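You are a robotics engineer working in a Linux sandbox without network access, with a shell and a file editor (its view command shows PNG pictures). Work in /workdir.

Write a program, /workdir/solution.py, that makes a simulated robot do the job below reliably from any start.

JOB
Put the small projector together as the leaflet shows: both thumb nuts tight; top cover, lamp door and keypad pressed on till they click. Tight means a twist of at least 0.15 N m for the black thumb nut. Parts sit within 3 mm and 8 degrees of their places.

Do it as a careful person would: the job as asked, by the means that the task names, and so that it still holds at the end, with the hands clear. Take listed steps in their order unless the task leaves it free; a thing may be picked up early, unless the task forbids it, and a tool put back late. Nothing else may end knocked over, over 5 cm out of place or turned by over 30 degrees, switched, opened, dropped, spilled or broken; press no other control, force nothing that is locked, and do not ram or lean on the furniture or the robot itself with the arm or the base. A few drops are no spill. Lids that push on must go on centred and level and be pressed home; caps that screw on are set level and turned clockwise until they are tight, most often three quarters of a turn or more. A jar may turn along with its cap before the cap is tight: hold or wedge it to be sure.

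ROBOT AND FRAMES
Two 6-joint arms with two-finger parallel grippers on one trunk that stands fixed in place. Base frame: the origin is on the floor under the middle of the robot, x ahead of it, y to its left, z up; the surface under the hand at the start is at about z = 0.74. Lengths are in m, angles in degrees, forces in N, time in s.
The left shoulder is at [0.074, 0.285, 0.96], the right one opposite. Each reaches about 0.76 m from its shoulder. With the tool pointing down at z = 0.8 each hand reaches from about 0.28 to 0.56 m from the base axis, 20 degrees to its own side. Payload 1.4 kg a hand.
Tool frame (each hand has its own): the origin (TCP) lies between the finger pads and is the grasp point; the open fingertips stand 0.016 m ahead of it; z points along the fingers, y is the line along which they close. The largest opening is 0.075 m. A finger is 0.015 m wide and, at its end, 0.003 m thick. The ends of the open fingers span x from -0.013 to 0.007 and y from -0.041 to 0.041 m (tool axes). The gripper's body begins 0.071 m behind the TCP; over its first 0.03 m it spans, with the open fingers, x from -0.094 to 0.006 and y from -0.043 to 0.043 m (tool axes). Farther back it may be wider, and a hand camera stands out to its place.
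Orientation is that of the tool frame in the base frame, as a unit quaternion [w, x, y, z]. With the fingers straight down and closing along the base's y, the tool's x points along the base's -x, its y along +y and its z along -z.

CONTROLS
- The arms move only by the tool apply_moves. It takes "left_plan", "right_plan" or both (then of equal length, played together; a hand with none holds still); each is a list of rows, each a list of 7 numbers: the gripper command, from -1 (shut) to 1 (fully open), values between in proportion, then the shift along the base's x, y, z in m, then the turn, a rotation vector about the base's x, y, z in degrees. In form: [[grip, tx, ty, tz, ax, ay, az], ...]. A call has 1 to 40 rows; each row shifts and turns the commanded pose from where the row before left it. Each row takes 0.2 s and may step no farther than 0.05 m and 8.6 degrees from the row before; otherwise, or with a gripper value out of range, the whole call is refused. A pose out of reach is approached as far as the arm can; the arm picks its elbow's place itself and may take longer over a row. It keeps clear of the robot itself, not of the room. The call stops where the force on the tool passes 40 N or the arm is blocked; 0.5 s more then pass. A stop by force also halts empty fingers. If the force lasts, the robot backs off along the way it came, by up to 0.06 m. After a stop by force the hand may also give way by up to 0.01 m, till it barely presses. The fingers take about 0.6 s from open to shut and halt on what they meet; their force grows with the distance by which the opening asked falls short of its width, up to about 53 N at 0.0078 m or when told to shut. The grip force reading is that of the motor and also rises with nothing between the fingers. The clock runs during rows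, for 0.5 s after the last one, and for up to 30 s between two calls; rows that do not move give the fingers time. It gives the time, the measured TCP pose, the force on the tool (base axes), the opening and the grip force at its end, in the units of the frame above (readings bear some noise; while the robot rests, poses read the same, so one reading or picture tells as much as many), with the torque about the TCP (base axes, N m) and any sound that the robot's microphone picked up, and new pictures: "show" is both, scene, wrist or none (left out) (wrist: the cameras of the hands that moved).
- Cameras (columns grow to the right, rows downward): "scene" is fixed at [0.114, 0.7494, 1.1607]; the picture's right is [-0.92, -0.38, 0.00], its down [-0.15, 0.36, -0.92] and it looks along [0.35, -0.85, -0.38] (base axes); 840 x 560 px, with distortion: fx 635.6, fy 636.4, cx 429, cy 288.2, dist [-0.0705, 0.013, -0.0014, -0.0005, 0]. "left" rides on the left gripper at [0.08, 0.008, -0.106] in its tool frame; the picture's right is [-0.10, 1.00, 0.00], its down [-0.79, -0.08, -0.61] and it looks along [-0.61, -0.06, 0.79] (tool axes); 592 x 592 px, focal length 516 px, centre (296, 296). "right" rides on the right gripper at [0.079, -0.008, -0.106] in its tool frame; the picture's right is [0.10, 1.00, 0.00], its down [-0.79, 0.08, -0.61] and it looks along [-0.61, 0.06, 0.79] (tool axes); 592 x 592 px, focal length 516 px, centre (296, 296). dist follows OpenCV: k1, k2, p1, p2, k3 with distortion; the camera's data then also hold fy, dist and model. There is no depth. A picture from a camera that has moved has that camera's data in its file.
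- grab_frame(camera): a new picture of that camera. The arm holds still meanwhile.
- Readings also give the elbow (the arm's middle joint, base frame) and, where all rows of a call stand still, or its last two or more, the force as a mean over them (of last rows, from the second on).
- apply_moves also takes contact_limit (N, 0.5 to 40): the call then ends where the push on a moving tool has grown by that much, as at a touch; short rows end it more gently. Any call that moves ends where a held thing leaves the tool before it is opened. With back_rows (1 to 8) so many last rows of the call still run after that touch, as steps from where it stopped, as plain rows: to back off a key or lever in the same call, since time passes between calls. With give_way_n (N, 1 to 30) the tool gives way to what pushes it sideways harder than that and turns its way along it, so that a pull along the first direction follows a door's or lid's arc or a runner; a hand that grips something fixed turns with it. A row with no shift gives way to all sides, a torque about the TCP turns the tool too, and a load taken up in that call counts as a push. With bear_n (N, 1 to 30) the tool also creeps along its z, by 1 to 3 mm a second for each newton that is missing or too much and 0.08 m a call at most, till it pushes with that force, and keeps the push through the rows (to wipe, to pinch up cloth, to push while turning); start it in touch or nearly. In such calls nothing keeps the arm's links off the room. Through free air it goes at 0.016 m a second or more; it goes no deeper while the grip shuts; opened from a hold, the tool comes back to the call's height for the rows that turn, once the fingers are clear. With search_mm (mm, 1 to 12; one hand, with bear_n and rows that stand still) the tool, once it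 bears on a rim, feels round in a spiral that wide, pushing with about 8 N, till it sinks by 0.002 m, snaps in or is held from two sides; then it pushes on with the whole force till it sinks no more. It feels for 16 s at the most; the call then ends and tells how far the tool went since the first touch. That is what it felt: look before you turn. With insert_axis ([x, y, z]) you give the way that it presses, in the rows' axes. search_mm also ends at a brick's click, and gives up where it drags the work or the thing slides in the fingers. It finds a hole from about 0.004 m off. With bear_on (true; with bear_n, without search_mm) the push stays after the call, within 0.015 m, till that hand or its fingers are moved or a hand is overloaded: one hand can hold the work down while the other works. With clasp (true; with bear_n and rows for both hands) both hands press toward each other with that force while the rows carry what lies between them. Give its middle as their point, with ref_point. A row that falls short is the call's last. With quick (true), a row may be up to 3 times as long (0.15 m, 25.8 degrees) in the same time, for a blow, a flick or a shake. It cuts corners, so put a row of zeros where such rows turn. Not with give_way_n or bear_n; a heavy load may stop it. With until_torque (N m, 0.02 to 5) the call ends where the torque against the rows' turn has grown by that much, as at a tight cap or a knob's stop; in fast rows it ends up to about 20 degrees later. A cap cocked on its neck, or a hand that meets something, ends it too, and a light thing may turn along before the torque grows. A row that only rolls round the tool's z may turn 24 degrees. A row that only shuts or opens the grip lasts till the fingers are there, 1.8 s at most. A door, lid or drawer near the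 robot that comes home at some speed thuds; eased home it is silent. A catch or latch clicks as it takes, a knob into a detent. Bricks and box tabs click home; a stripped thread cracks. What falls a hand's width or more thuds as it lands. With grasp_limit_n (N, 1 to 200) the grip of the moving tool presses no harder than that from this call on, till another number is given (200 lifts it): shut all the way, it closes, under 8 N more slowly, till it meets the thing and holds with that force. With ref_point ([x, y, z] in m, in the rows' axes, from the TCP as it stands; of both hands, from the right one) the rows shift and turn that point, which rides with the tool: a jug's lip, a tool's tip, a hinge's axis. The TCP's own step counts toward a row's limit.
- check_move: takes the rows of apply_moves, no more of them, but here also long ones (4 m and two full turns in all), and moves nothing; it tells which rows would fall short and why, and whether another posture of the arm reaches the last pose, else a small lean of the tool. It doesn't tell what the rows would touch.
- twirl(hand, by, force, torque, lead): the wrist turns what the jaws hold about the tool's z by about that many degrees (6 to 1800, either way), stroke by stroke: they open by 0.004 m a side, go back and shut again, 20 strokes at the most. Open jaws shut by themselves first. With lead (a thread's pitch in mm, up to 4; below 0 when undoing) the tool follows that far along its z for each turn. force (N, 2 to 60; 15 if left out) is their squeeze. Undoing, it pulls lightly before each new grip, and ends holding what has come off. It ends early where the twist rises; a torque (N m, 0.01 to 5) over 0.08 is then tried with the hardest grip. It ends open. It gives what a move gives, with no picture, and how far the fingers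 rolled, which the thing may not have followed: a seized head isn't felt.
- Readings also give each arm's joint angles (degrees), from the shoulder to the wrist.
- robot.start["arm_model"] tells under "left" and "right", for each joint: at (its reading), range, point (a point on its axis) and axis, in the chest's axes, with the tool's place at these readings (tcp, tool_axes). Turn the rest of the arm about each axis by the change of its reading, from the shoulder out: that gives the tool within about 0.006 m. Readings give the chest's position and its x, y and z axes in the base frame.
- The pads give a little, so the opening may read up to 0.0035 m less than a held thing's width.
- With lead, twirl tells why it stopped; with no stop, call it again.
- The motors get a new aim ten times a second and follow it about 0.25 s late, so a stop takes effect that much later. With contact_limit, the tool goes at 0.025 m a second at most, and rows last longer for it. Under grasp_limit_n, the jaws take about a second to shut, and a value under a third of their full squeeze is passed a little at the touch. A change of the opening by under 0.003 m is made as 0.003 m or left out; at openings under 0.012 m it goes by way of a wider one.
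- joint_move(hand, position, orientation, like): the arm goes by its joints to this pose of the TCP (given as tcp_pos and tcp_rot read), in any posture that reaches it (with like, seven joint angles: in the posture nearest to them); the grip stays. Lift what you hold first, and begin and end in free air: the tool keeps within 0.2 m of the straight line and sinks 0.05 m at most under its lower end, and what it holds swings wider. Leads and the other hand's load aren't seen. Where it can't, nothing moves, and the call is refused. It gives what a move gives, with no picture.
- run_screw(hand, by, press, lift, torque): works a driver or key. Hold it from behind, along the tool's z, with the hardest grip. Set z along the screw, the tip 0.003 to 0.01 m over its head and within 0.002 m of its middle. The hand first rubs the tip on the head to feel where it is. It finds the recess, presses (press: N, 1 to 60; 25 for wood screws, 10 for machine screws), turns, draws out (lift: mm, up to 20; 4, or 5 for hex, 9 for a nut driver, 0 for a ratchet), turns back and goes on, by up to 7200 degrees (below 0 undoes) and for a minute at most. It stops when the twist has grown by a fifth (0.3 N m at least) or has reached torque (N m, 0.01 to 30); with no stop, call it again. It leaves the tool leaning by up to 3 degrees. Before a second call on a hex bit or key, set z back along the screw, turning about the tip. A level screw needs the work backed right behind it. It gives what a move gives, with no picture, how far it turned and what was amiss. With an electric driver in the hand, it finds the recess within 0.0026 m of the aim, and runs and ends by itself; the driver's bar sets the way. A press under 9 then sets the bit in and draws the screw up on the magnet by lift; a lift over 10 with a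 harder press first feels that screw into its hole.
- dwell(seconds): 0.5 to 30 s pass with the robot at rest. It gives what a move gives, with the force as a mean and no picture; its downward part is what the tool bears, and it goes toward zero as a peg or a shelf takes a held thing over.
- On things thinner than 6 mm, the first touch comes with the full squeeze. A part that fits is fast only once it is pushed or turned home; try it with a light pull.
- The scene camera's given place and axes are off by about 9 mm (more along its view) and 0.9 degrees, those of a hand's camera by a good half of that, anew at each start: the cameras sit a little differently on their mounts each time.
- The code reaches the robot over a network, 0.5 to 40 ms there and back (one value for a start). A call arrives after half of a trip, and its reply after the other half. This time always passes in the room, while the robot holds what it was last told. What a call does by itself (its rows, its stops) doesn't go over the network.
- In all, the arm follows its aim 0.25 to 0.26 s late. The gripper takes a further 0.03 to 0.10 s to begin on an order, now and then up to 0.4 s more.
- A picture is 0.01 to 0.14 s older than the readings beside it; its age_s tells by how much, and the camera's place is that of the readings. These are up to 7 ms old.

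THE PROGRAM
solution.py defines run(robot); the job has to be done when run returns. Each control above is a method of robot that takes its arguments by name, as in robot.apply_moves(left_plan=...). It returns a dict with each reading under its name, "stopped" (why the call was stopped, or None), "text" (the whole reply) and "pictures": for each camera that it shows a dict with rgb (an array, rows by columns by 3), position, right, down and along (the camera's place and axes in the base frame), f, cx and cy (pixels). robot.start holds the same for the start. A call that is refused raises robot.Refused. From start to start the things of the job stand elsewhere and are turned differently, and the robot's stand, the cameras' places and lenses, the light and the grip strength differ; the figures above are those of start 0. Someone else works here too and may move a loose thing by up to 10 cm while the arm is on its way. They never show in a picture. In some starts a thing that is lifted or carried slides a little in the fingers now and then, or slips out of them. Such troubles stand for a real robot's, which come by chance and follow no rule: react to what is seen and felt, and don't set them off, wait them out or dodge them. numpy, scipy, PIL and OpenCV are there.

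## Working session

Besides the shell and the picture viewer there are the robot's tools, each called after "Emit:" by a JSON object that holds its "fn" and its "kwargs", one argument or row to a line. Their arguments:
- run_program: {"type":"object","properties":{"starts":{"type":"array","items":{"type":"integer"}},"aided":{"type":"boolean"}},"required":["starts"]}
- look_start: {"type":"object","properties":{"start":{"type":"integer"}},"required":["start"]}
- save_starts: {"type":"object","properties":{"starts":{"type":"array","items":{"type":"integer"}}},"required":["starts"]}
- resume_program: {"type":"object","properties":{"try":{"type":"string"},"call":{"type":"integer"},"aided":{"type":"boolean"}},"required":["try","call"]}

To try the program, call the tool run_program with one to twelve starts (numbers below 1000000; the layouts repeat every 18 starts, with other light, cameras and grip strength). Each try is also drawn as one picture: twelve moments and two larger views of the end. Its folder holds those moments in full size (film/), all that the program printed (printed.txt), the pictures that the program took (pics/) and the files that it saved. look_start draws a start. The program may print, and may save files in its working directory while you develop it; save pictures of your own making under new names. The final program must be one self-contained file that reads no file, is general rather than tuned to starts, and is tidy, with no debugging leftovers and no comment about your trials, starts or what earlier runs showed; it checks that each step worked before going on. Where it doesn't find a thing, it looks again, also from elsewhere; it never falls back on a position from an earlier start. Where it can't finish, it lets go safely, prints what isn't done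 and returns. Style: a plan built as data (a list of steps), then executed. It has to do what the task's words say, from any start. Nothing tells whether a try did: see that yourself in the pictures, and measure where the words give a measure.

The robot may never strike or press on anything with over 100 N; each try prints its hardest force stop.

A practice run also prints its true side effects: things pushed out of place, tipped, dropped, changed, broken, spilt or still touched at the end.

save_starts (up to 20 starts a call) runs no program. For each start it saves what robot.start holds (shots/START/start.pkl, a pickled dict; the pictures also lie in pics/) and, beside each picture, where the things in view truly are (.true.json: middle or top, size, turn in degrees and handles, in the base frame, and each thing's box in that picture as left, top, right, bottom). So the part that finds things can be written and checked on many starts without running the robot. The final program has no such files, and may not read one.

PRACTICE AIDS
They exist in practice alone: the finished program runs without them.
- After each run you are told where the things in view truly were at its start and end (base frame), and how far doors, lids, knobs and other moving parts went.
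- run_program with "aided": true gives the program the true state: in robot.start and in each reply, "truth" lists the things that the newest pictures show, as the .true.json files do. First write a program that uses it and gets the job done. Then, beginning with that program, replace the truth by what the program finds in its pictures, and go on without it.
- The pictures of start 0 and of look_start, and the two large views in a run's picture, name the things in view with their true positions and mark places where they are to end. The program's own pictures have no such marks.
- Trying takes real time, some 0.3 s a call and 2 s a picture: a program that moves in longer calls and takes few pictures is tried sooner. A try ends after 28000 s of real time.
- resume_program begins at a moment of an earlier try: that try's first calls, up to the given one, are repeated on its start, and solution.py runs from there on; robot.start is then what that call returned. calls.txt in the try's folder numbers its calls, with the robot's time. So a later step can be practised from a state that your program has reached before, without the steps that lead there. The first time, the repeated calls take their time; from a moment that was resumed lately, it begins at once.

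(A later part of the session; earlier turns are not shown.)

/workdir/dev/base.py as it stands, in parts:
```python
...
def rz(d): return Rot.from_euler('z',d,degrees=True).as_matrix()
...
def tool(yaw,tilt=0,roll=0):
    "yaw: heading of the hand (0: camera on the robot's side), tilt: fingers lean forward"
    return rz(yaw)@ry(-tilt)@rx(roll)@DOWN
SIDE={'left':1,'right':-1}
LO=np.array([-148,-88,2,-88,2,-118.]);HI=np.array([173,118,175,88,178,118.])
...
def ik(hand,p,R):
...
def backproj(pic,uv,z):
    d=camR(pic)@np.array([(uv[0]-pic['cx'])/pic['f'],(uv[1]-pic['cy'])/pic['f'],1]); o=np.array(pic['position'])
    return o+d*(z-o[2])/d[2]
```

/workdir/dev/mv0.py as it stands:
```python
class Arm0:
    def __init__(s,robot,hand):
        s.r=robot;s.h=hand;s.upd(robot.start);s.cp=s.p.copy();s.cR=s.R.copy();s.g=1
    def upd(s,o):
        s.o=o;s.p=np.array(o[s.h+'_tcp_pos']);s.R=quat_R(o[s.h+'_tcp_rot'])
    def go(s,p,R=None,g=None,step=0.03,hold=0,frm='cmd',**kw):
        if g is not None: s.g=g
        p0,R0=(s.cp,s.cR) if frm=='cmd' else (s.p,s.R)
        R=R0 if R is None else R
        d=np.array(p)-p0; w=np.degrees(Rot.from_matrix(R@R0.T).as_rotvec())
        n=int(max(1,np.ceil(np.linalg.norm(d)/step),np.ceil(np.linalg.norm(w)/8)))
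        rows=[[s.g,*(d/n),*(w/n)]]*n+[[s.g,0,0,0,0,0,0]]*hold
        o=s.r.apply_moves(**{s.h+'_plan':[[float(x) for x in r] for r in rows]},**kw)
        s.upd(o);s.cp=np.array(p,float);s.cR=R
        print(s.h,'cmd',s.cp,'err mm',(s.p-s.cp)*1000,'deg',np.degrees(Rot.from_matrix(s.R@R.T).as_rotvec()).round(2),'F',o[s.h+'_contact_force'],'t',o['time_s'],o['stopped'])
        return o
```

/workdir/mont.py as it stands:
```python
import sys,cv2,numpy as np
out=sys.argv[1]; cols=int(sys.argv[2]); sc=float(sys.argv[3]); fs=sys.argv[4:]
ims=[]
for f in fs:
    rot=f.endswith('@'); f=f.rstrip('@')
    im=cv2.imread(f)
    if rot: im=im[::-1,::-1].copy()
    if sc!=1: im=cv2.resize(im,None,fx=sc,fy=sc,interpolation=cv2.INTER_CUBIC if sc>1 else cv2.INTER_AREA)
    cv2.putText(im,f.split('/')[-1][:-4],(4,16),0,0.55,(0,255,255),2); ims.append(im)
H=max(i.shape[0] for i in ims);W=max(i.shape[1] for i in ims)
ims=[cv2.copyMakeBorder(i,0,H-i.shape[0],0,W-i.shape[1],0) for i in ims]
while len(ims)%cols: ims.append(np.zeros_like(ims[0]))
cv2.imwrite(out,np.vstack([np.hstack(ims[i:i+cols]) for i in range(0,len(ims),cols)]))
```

View /workdir/v/a.jpg

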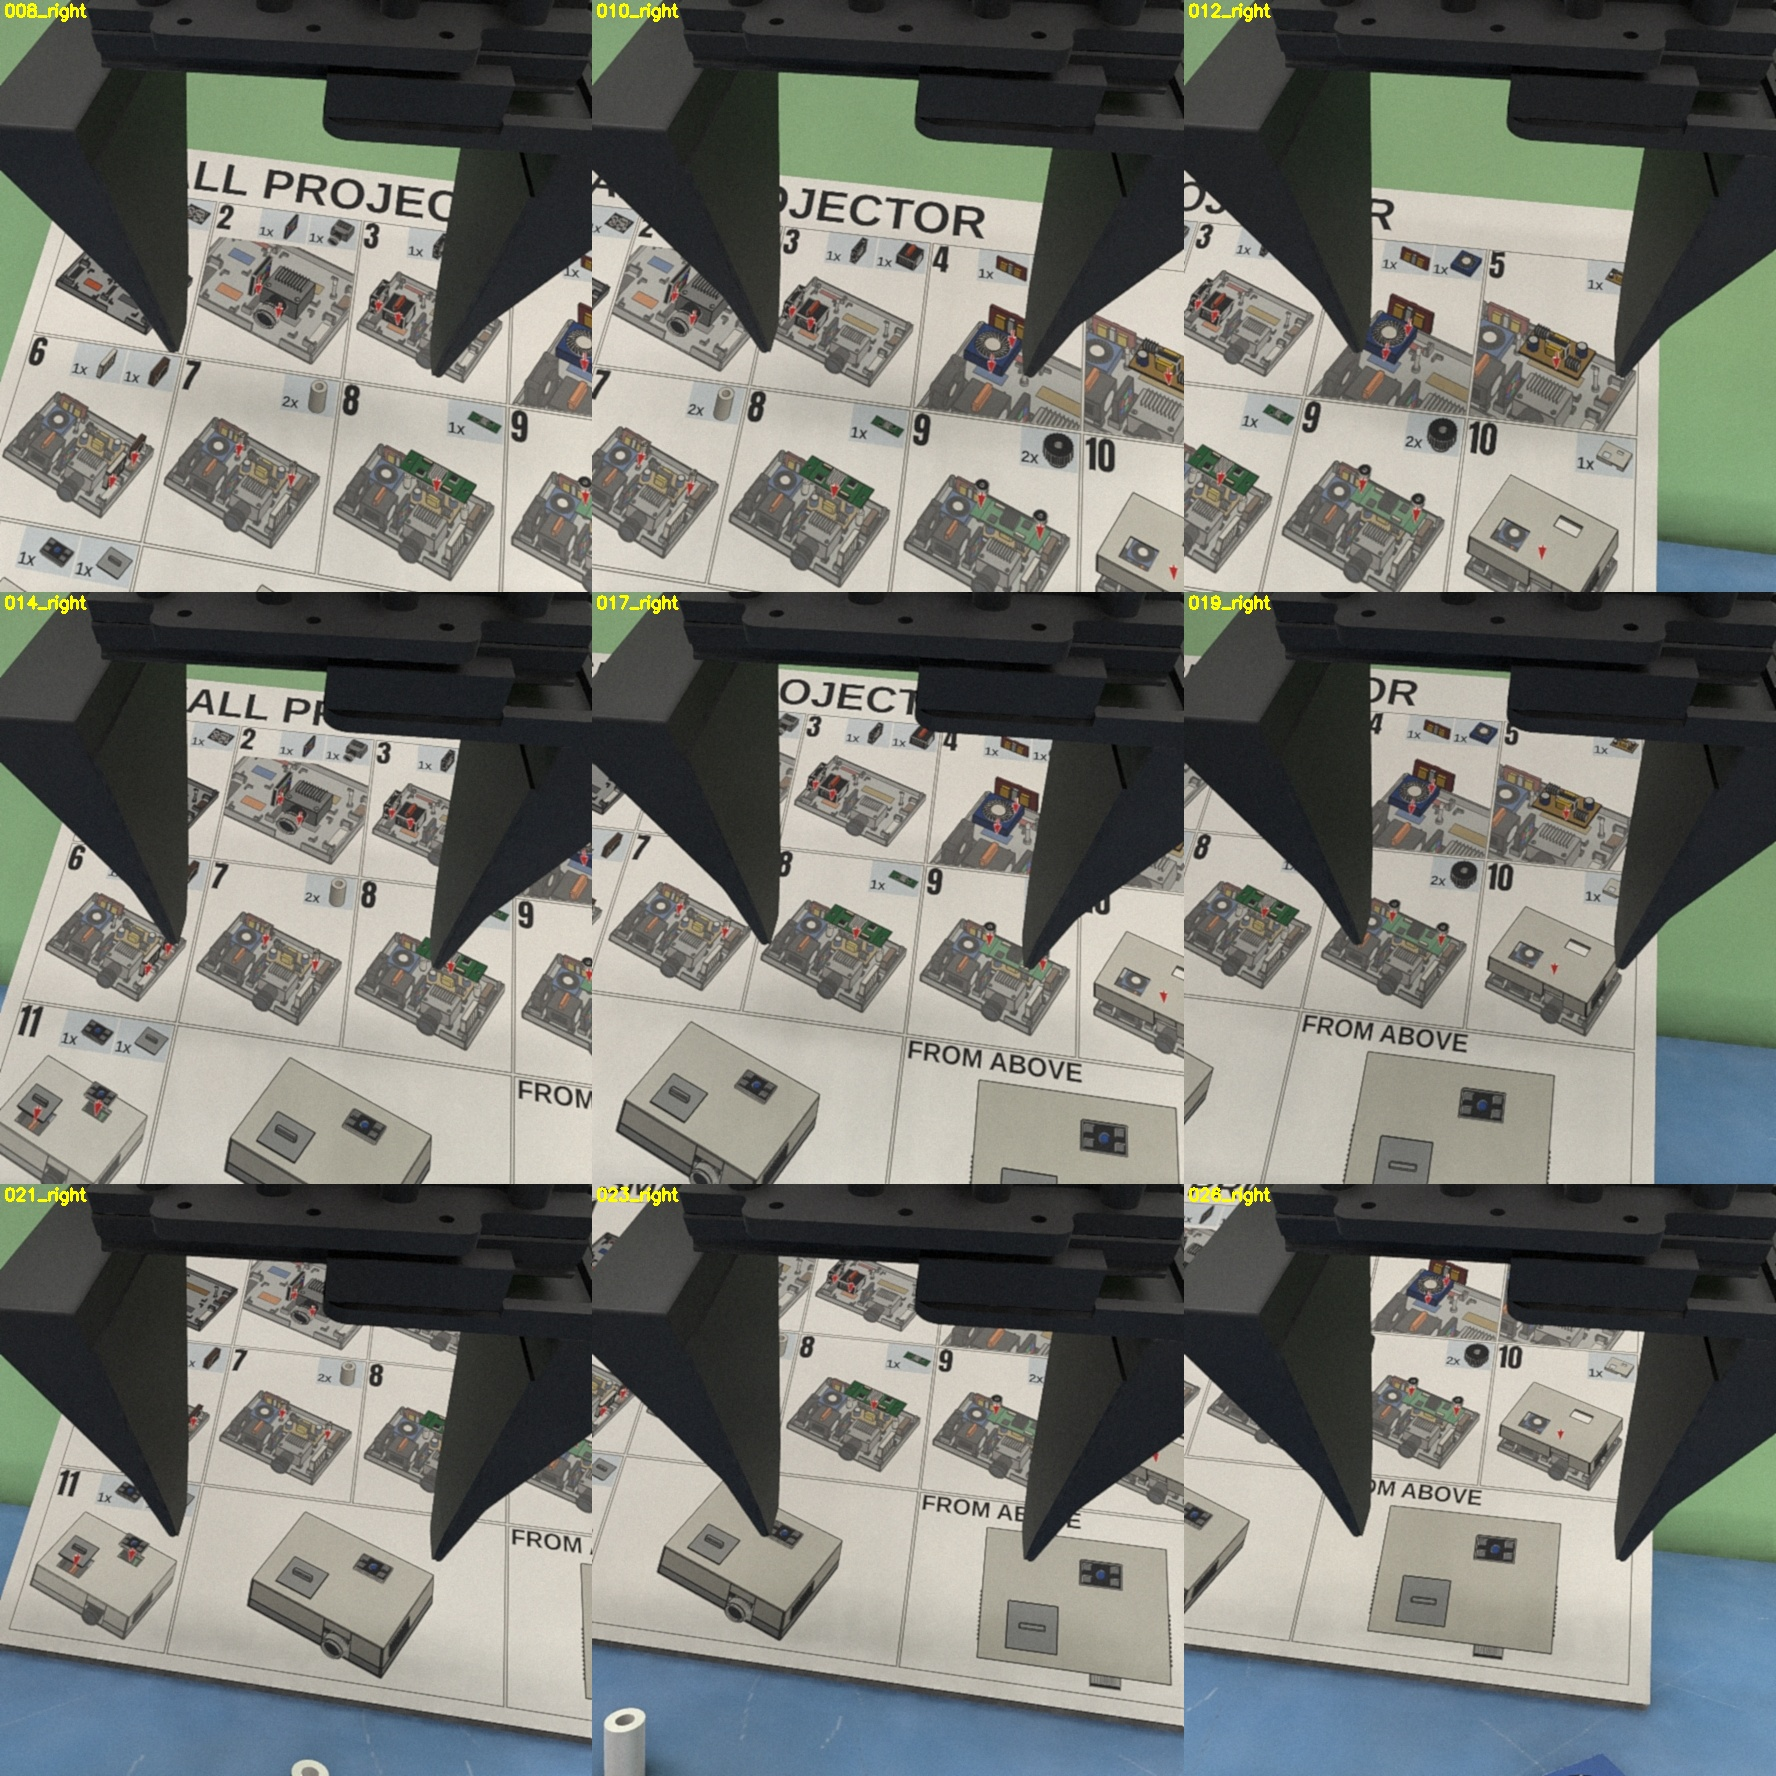

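```bash
cd /workdir; python3 -c "
import json,numpy as np
names=None
for s in range(18):
    th={}
    for c in ['scene','left','right']:
        for t in json.load(open(f'shots/{s}/pics/000_{c}.true.json'))['things']: th[(t['name'],tuple(t['centre']))]=t
    out=[]
    for (n,c),t in th.items():
        dl=np.hypot(c[0]-.06,c[1]-.3);dr=np.hypot(c[0]-.06,c[1]+.3)
        sh=n.split()[-1] if n.split()[-1]!='board' else n.split()[0]
        if sh=='case': out.append(f'CASE L{dl:.2f} R{dr:.2f} yaw {t[\"yaw\"]:.0f}')
        elif sh=='cassette': out.append(f'rackx {c[0]:.2f}')
        elif min(dl,dr)>0.58: out.append(f'{sh} {min(dl,dr):.2f}')
    print(s,len(th),', '.join(out))
"
cat > dev/e2.py <<'EOF'
def reach(hand,p,R):
    q,d=ik(hand,np.array(p),R)
    return q is not None and d<0.510 and np.all(q>LO+2) and np.all(q<HI-2)
def run(robot):
    A={h:Arm0(robot,h) for h in SIDE}
    T=robot.start['truth']; log=[]
    things=[(t['name'],np.array(t['centre']),t['foot_top_z'][1]) for t in T]
    things.append(('keypad',backproj(robot.start['pictures']['left'],(154,64),0.75),0.755))
    sc=robot.start['pictures']['scene']
    things.append(('door',backproj(sc,(465,497),0.745),0.76))
    print(things[-2:])
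    def shot(h,name,p,R):
        a=A[h]
        if not reach(h,p,R): return False
        a.go([*a.cp[:2],max(a.cp[2],0.86)],step=0.05)
        ang=np.linalg.norm(Rot.from_matrix(R@a.cR.T).as_rotvec())
        if ang>2.0:
            m=(a.cp+p)/2; a.go([*m[:2],0.87],tool(np.degrees(np.arctan2(m[1]-0.3*SIDE[h],m[0]-0.06)),10),step=0.05)
        a.go([p[0],p[1],max(p[2],0.86)],R,step=0.05); o=a.go(p,R,hold=2)
        g=robot.grab_frame(camera=h); pic=g['pictures'][h]
        log.append(dict(name=name,hand=h,pic=pic,p=o[h+'_tcp_pos'],rot=o[h+'_tcp_rot'],q=o[h+'_joint angles'],truth=T))
        return True
    A['left'].go([0.3,0.42,0.96],tool(10),step=0.05)
    for h in ('right','left'):
        if h=='left':
            A['right'].go([*A['right'].cp[:2],0.9]);A['right'].go([0.33,-0.45,0.96],tool(0),step=0.05)
        for name,c,top in things:
            hand='right' if c[1]<-0.05 else 'left'
            if 'case' not in name and hand!=h: continue
            if name in ('board spacer','black thumb nut') and c[0]>0.5: continue
            rad=np.degrees(np.arctan2(c[1]-0.3*SIDE[h],c[0]-0.06))
            if 'case' in name or 'cover' in name:
                yaw=[t['yaw'] for t in T if t['name']==name][0]
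                for dy in (-90,0,90):
                    R=tool(rad+dy,0); shot(h,name,np.array([c[0],c[1],0.92]),R)
                for ox,oy in ((-.055,-.035),(-.055,.035),(.055,.035),(.055,-.035)):
                    cc=c+rz(yaw)@[ox,oy,0]
                    for dy in ((-70,0) if h=='right' else (70,)) if 'case' in name else (0,):
                        for tilt in (0,10,20,30):
                            if shot(h,name,np.array([cc[0],cc[1],0.822]),tool(rad+dy,tilt)): break
            else:
                for dy,tilts in ((-95,(0,10)),(0,(25,35)),(95,(0,10))) if name not in ('board spacer','black thumb nut') else ((0,(0,)),(0,(25,))):
                    for tilt in tilts:
                        R=tool(rad+dy,tilt); p=np.array([c[0],c[1],0])+[0,0,0.818]
                        p[:2]-=(R[:2,2]/-R[2,2])*(0.818-c[2])
                        if shot(h,name,p,R): break
    pickle.dump(log,open('shots0.pkl','wb'))
EOF
cat dev/base.py dev/mv0.py dev/e2.py > solution.py
```

```text
0 16 CASE L0.52 R0.43 yaw -96, rackx 0.28
1 16 CASE L0.66 R0.74 yaw -107, unit 0.60, rackx 0.47, cartridge 0.58, fan 0.70, mains 0.61, cover 0.73
2 16 CASE L0.63 R0.52 yaw -90, unit 0.67, rackx 0.45, card 0.67, cover 0.64
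3 16 CASE L0.65 R0.55 yaw -89, unit 0.61, rackx 0.41, blower 0.59, mains 0.67, nut 0.65, cover 0.64
4 16 CASE L0.63 R0.55 yaw 90, rackx 0.42, blower 0.62, mains 0.69, spacer 0.67, cover 0.60
5 16 CASE L0.57 R0.57 yaw -90, unit 0.69, rackx 0.42, cartridge 0.60, loudspeaker 0.66
6 16 CASE L0.45 R0.48 yaw -90, rackx 0.36
7 16 CASE L0.62 R0.64 yaw 172, unit 0.66, rackx 0.41, mains 0.65
8 16 CASE L0.58 R0.56 yaw -90, rackx 0.42, blower 0.61, card 0.65
9 16 CASE L0.64 R0.45 yaw 166, rackx 0.34
10 16 CASE L0.52 R0.46 yaw -90, rackx 0.33, video 0.60
11 16 CASE L0.71 R0.57 yaw -160, unit 0.66, rackx 0.42, blower 0.60, cover 0.59
12 16 CASE L0.59 R0.51 yaw 0, rackx 0.36, fan 0.59, mains 0.59
13 16 CASE L0.64 R0.58 yaw 92, rackx 0.40, cartridge 0.64, mains 0.65, nut 0.70, cover 0.58
14 16 CASE L0.66 R0.70 yaw 173, rackx 0.47, cartridge 0.75, blower 0.67, mains 0.71, cover 0.63
15 16 CASE L0.64 R0.57 yaw 94, rackx 0.35, mains 0.64, cover 0.59
16 16 CASE L0.62 R0.59 yaw -88, rackx 0.47, cartridge 0.59, mains 0.64, spacer 0.69, cover 0.65
17 16 CASE L0.58 R0.51 yaw -89, rackx 0.43, cartridge 0.66, mains 0.66
```

Emit:
{"fn": "run_program", "kwargs": {
  "starts": [0],
  "aided": true
}}

```text
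start 0: the program ran to its end; ended at 281 s after 250 calls; force stops 0; side effects: none; picture: runs/004_start0/film.png
truly, at the start (base frame, m): projector bottom case middle [0.421, -0.072, 0.764], turned -96.0 degrees; optical unit middle [0.386, -0.263, 0.761], turned 63.0 degrees; colour wheel cassette middle [0.275, -0.355, 0.771], turned 0.0 degrees; lamp cartridge middle [0.458, -0.535, 0.764], turned 36.0 degrees; exhaust fan middle [0.565, -0.481, 0.765], turned -16.0 degrees; lamp blower middle [0.558, -0.351, 0.748], turned 33.0 degrees; ballast card middle [0.303, -0.2, 0.758], turned -75.0 degrees; mains board middle [0.432, -0.411, 0.752], turned 102.0 degrees; small loudspeaker middle [0.499, -0.239, 0.755], turned 51.0 degrees; pleated filter middle [0.275, -0.271, 0.769], turned 0.0 degrees; video board middle [0.316, 0.122, 0.748], turned -92.0 degrees; board spacer middle [0.57, -0.13, 0.752], turned -97.0 degrees; board spacer middle [0.307, -0.001, 0.752], turned -175.0 degrees; black thumb nut middle [0.539, -0.036, 0.749], turned -8.0 degrees; black thumb nut middle [0.29, 0.217, 0.749], turned -119.0 degrees; projector top cover middle [0.451, 0.198, 0.761], turned 81.0 degrees
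truly, at the end (base frame, m): projector bottom case middle [0.421, -0.072, 0.764], turned -96.0 degrees; optical unit middle [0.386, -0.263, 0.761], turned 63.0 degrees; colour wheel cassette middle [0.275, -0.355, 0.771], turned 0.0 degrees; lamp blower middle [0.558, -0.351, 0.748], turned 33.0 degrees; mains board middle [0.432, -0.411, 0.752], turned 102.0 degrees; small loudspeaker middle [0.499, -0.239, 0.755], turned 51.0 degrees; pleated filter middle [0.275, -0.271, 0.769], turned 0.0 degrees; video board middle [0.252, 0.102, 0.748], turned -93.0 degrees; board spacer middle [0.57, -0.13, 0.752], turned -97.0 degrees; black thumb nut middle [0.539, -0.036, 0.749], turned -8.0 degrees; projector top cover middle [0.451, 0.198, 0.761], turned 81.0 degrees; lamp door middle [0.276, 0.296, 0.749], turned 92.0 degrees; keypad middle [0.265, -0.064, 0.746], turned -9.0 degrees; slotted module holder middle [0.275, -0.355, 0.748], turned -90.0 degrees
 1.0] t 249.4 None
left cmd [0.4942 0.2468 0.86  ] err mm [-0.373   1.6523 -4.6   ] deg [0.4  0.41 0.03] F [-1.3, 0.3, -1.1] t 250.2 None
left cmd [0.3754 0.1009 0.87  ] err mm [ 2.1282 -2.0541 -0.7   ] deg [-0.06  0.1  -0.02] F [5.0, -3.6, -0.2] t 251.6 None
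left cmd [ 0.2566 -0.0451  0.86  ] err mm [ 1.8295 -0.1605  2.8   ] deg [-0.52  0.24  0.29] F [0.5, 0.9, -0.3] t 255.3 None
left cmd [ 0.2566 -0.0451  0.818 ] err mm [ 1.4295 -0.4605  4.2   ] deg [-0.61  0.1   0.29] F [-0.5, -0.3, 0.1] t 256.6 None
left cmd [ 0.2566 -0.0451  0.86  ] err mm [ 0.9295  1.7395 -0.8   ] deg [-0.1   0.45  0.16] F [1.4, -0.1, -2.3] t 257.4 None
left cmd [ 0.2409 -0.0176  0.86  ] err mm [ 1.8222 -1.5139  0.6   ] deg [ 0.07 -0.21 -0.41] F [1.4, -2.4, 0.6] t 260.5 None
left cmd [ 0.2409 -0.0176  0.818 ] err mm [ 1.3222 -1.7139  3.2   ] deg [-0.31 -0.38 -0.32] F [0.1, -0.7, 0.3] t 261.8 None
left cmd [ 0.2409 -0.0176  0.86  ] err mm [ 2.0222 -0.5139 -1.6   ] deg [-0.02 -0.16 -0.44] F [-0.4, -0.8, -2.4] t 262.5 None
left cmd [ 0.2566 -0.0451  0.86  ] err mm [ 1.7295 -0.0605  1.6   ] deg [ 0.54 -0.19 -0.47] F [-4.8, 5.7, -0.8] t 265.6 None
left cmd [ 0.2566 -0.0451  0.818 ] err mm [ 2.8295 -1.0605  3.7   ] deg [ 0.32 -0.26 -0.33] F [0.5, 0.2, 0.3] t 266.9 None
left cmd [ 0.2566 -0.0451  0.86  ] err mm [ 1.6295  0.3395 -1.5   ] deg [ 0.83  0.02 -0.47] F [-0.3, 0.9, -1.6] t 267.7 None
left cmd [0.2616 0.1233 0.87  ] err mm [ 3.1077 -2.359   1.2   ] deg [ 0.15 -0.48  0.01] F [2.8, -3.5, -0.2] t 270.2 None
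left cmd [0.2666 0.2917 0.86  ] err mm [ 2.5859 -3.4574  1.9   ] deg [-0.19 -0.47  0.18] F [1.6, -1.1, 0.2] t 272.3 None
left cmd [0.2666 0.2917 0.818 ] err mm [ 1.2859 -3.1574  3.1   ] deg [-0.19 -0.47  0.02] F [-0.9, 0.0, 0.8] t 273.6 None
left cmd [0.2666 0.2917 0.86  ] err mm [ 1.1859 -1.6574 -0.2   ] deg [-0.17 -0.15  0.02] F [-1.6, -0.5, -2.6] t 274.3 None
left cmd [0.2326 0.293  0.86  ] err mm [13.7987 -1.7308  3.6   ] deg [  4.91   2.29 -19.64] F [2.0, 1.5, 0.8] t 277.0 None
left cmd [0.2326 0.293  0.818 ] err mm [ 8.9987 -2.2308  2.7   ] deg [  4.2    2.94 -18.49] F [-0.6, 1.2, 0.3] t 278.4 None
left cmd [0.2326 0.293  0.86  ] err mm [13.6987 -1.6308 -4.6   ] deg [  4.58   1.62 -18.76] F [0.3, -0.5, -4.9] t 279.1 None
left cmd [0.2666 0.2917 0.86  ] err mm [-20.3141  -0.3574  -4.7   ] deg [  19.42  -18.72 -113.06] F [0.3, 0.2, -1.9] t 279.8 None
left cmd [0.2666 0.2917 0.818 ] err mm [-24.6141  -0.7574  -3.9   ] deg [  18.2   -17.93 -112.61] F [-0.4, 0.1, 1.2] t 281.1 None
```

```bash
cd /workdir; cp runs/004_start0/shots0.pkl . ; python3 -c "
import pickle,cv2,os
os.makedirs('d0',exist_ok=True)
L=pickle.load(open('shots0.pkl','rb'))
for i,l in enumerate(L):
    cv2.imwrite(f'd0/{i:02d}.png',l['pic']['rgb'][:,:,::-1])
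print([(i,l['hand'][0],l['name'].split()[-1]) for i,l in enumerate(L)])
"; python3 mont.py v/a.jpg 3 1 d0/0[0-8].png
```

```text
[(0, 'r', 'case'), (1, 'r', 'case'), (2, 'r', 'case'), (3, 'r', 'case'), (4, 'r', 'case'), (5, 'r', 'case'), (6, 'r', 'case'), (7, 'r', 'case'), (8, 'r', 'case'), (9, 'r', 'case'), (10, 'r', 'case'), (11, 'r', 'unit'), (12, 'r', 'unit'), (13, 'r', 'unit'), (14, 'r', 'cassette'), (15, 'r', 'cassette'), (16, 'r', 'cassette'), (17, 'r', 'cartridge'), (18, 'r', 'cartridge'), (19, 'r', 'cartridge'), (20, 'r', 'fan'), (21, 'r', 'blower'), (22, 'r', 'blower'), (23, 'r', 'blower'), (24, 'r', 'card'), (25, 'r', 'card'), (26, 'r', 'card'), (27, 'r', 'board'), (28, 'r', 'board'), (29, 'r', 'board'), (30, 'r', 'loudspeaker'), (31, 'r', 'loudspeaker'), (32, 'r', 'loudspeaker'), (33, 'r', 'filter'), (34, 'r', 'filter'), (35, 'r', 'filter'), (36, 'l', 'case'), (37, 'l', 'case'), (38, 'l', 'case'), (39, 'l', 'board'), (40, 'l', 'board'), (41, 'l', 'board'), (42, 'l', 'spacer'), (43, 'l', 'spacer'), (44, 'l', 'nut'), (45, 'l', 'nut'), (46, 'l', 'cover'), (47, 'l', 'cover'), (48, 'l', 'cover'), (49, 'l', 'cover'), (50, 'l', 'cover'), (51, 'l', 'cover'), (52, 'l', 'cover'), (53, 'l', 'keypad'), (54, 'l', 'keypad'), (55, 'l', 'keypad'), (56, 'l', 'door'), (57, 'l', 'door'), (58, 'l', 'door')]
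```

View /workdir/v/a.jpg

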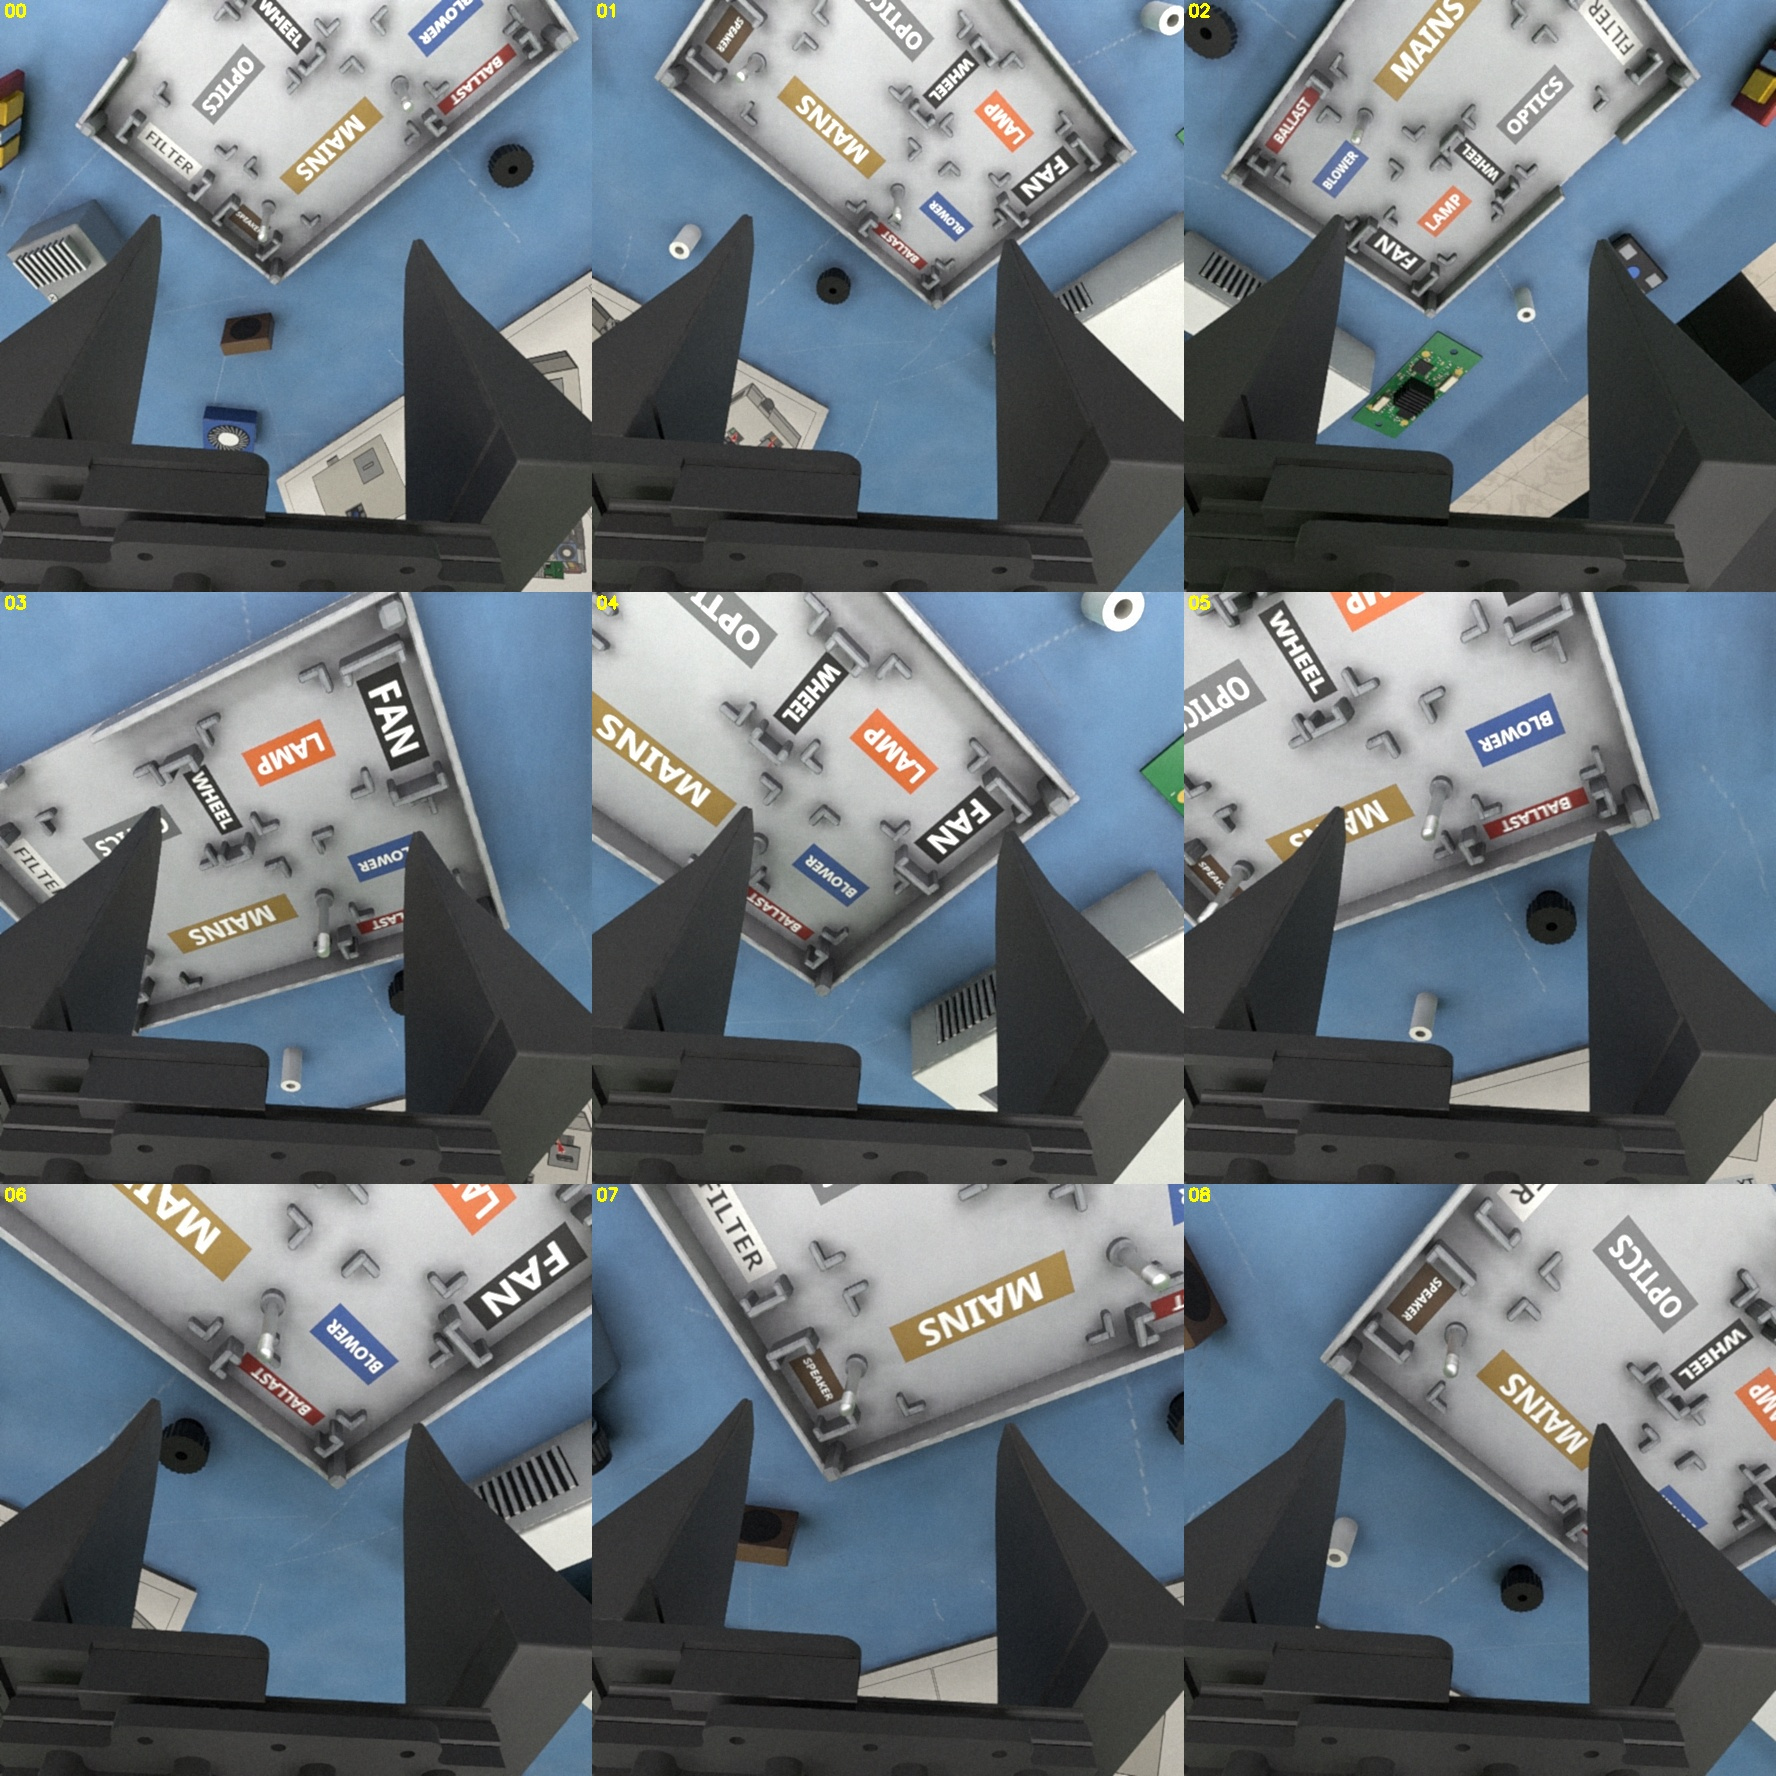

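```bash
cd /workdir; cat > crop.py <<'EOF'
import sys,cv2,numpy as np,pickle
sys.path.insert(0,'dev')
from base import *
L=pickle.load(open('shots0.pkl','rb'))
out=sys.argv[1]; ids=[int(a) for a in sys.argv[2:]]
ims=[]
for i in ids:
    im=L[i]['pic']['rgb'][0:290,130:450,::-1]
    im=cv2.resize(im,None,fx=1.25,fy=1.25,interpolation=cv2.INTER_CUBIC)
    im=(255*(im/255.)**0.8).astype(np.uint8)[::-1,::-1].copy()
    cv2.putText(im,str(i),(4,16),0,0.55,(0,255,255),2); ims.append(im)
while len(ims)%5: ims.append(np.zeros_like(ims[0]))
cv2.imwrite(out,np.vstack([np.hstack(ims[i:i+5]) for i in range(0,len(ims),5)]))
EOF
python3 crop.py v/a.jpg $(seq 11 35); python3 crop.py v/b.jpg $(seq 39 58)
```

```text
(no output)
```

View /workdir/v/a.jpg

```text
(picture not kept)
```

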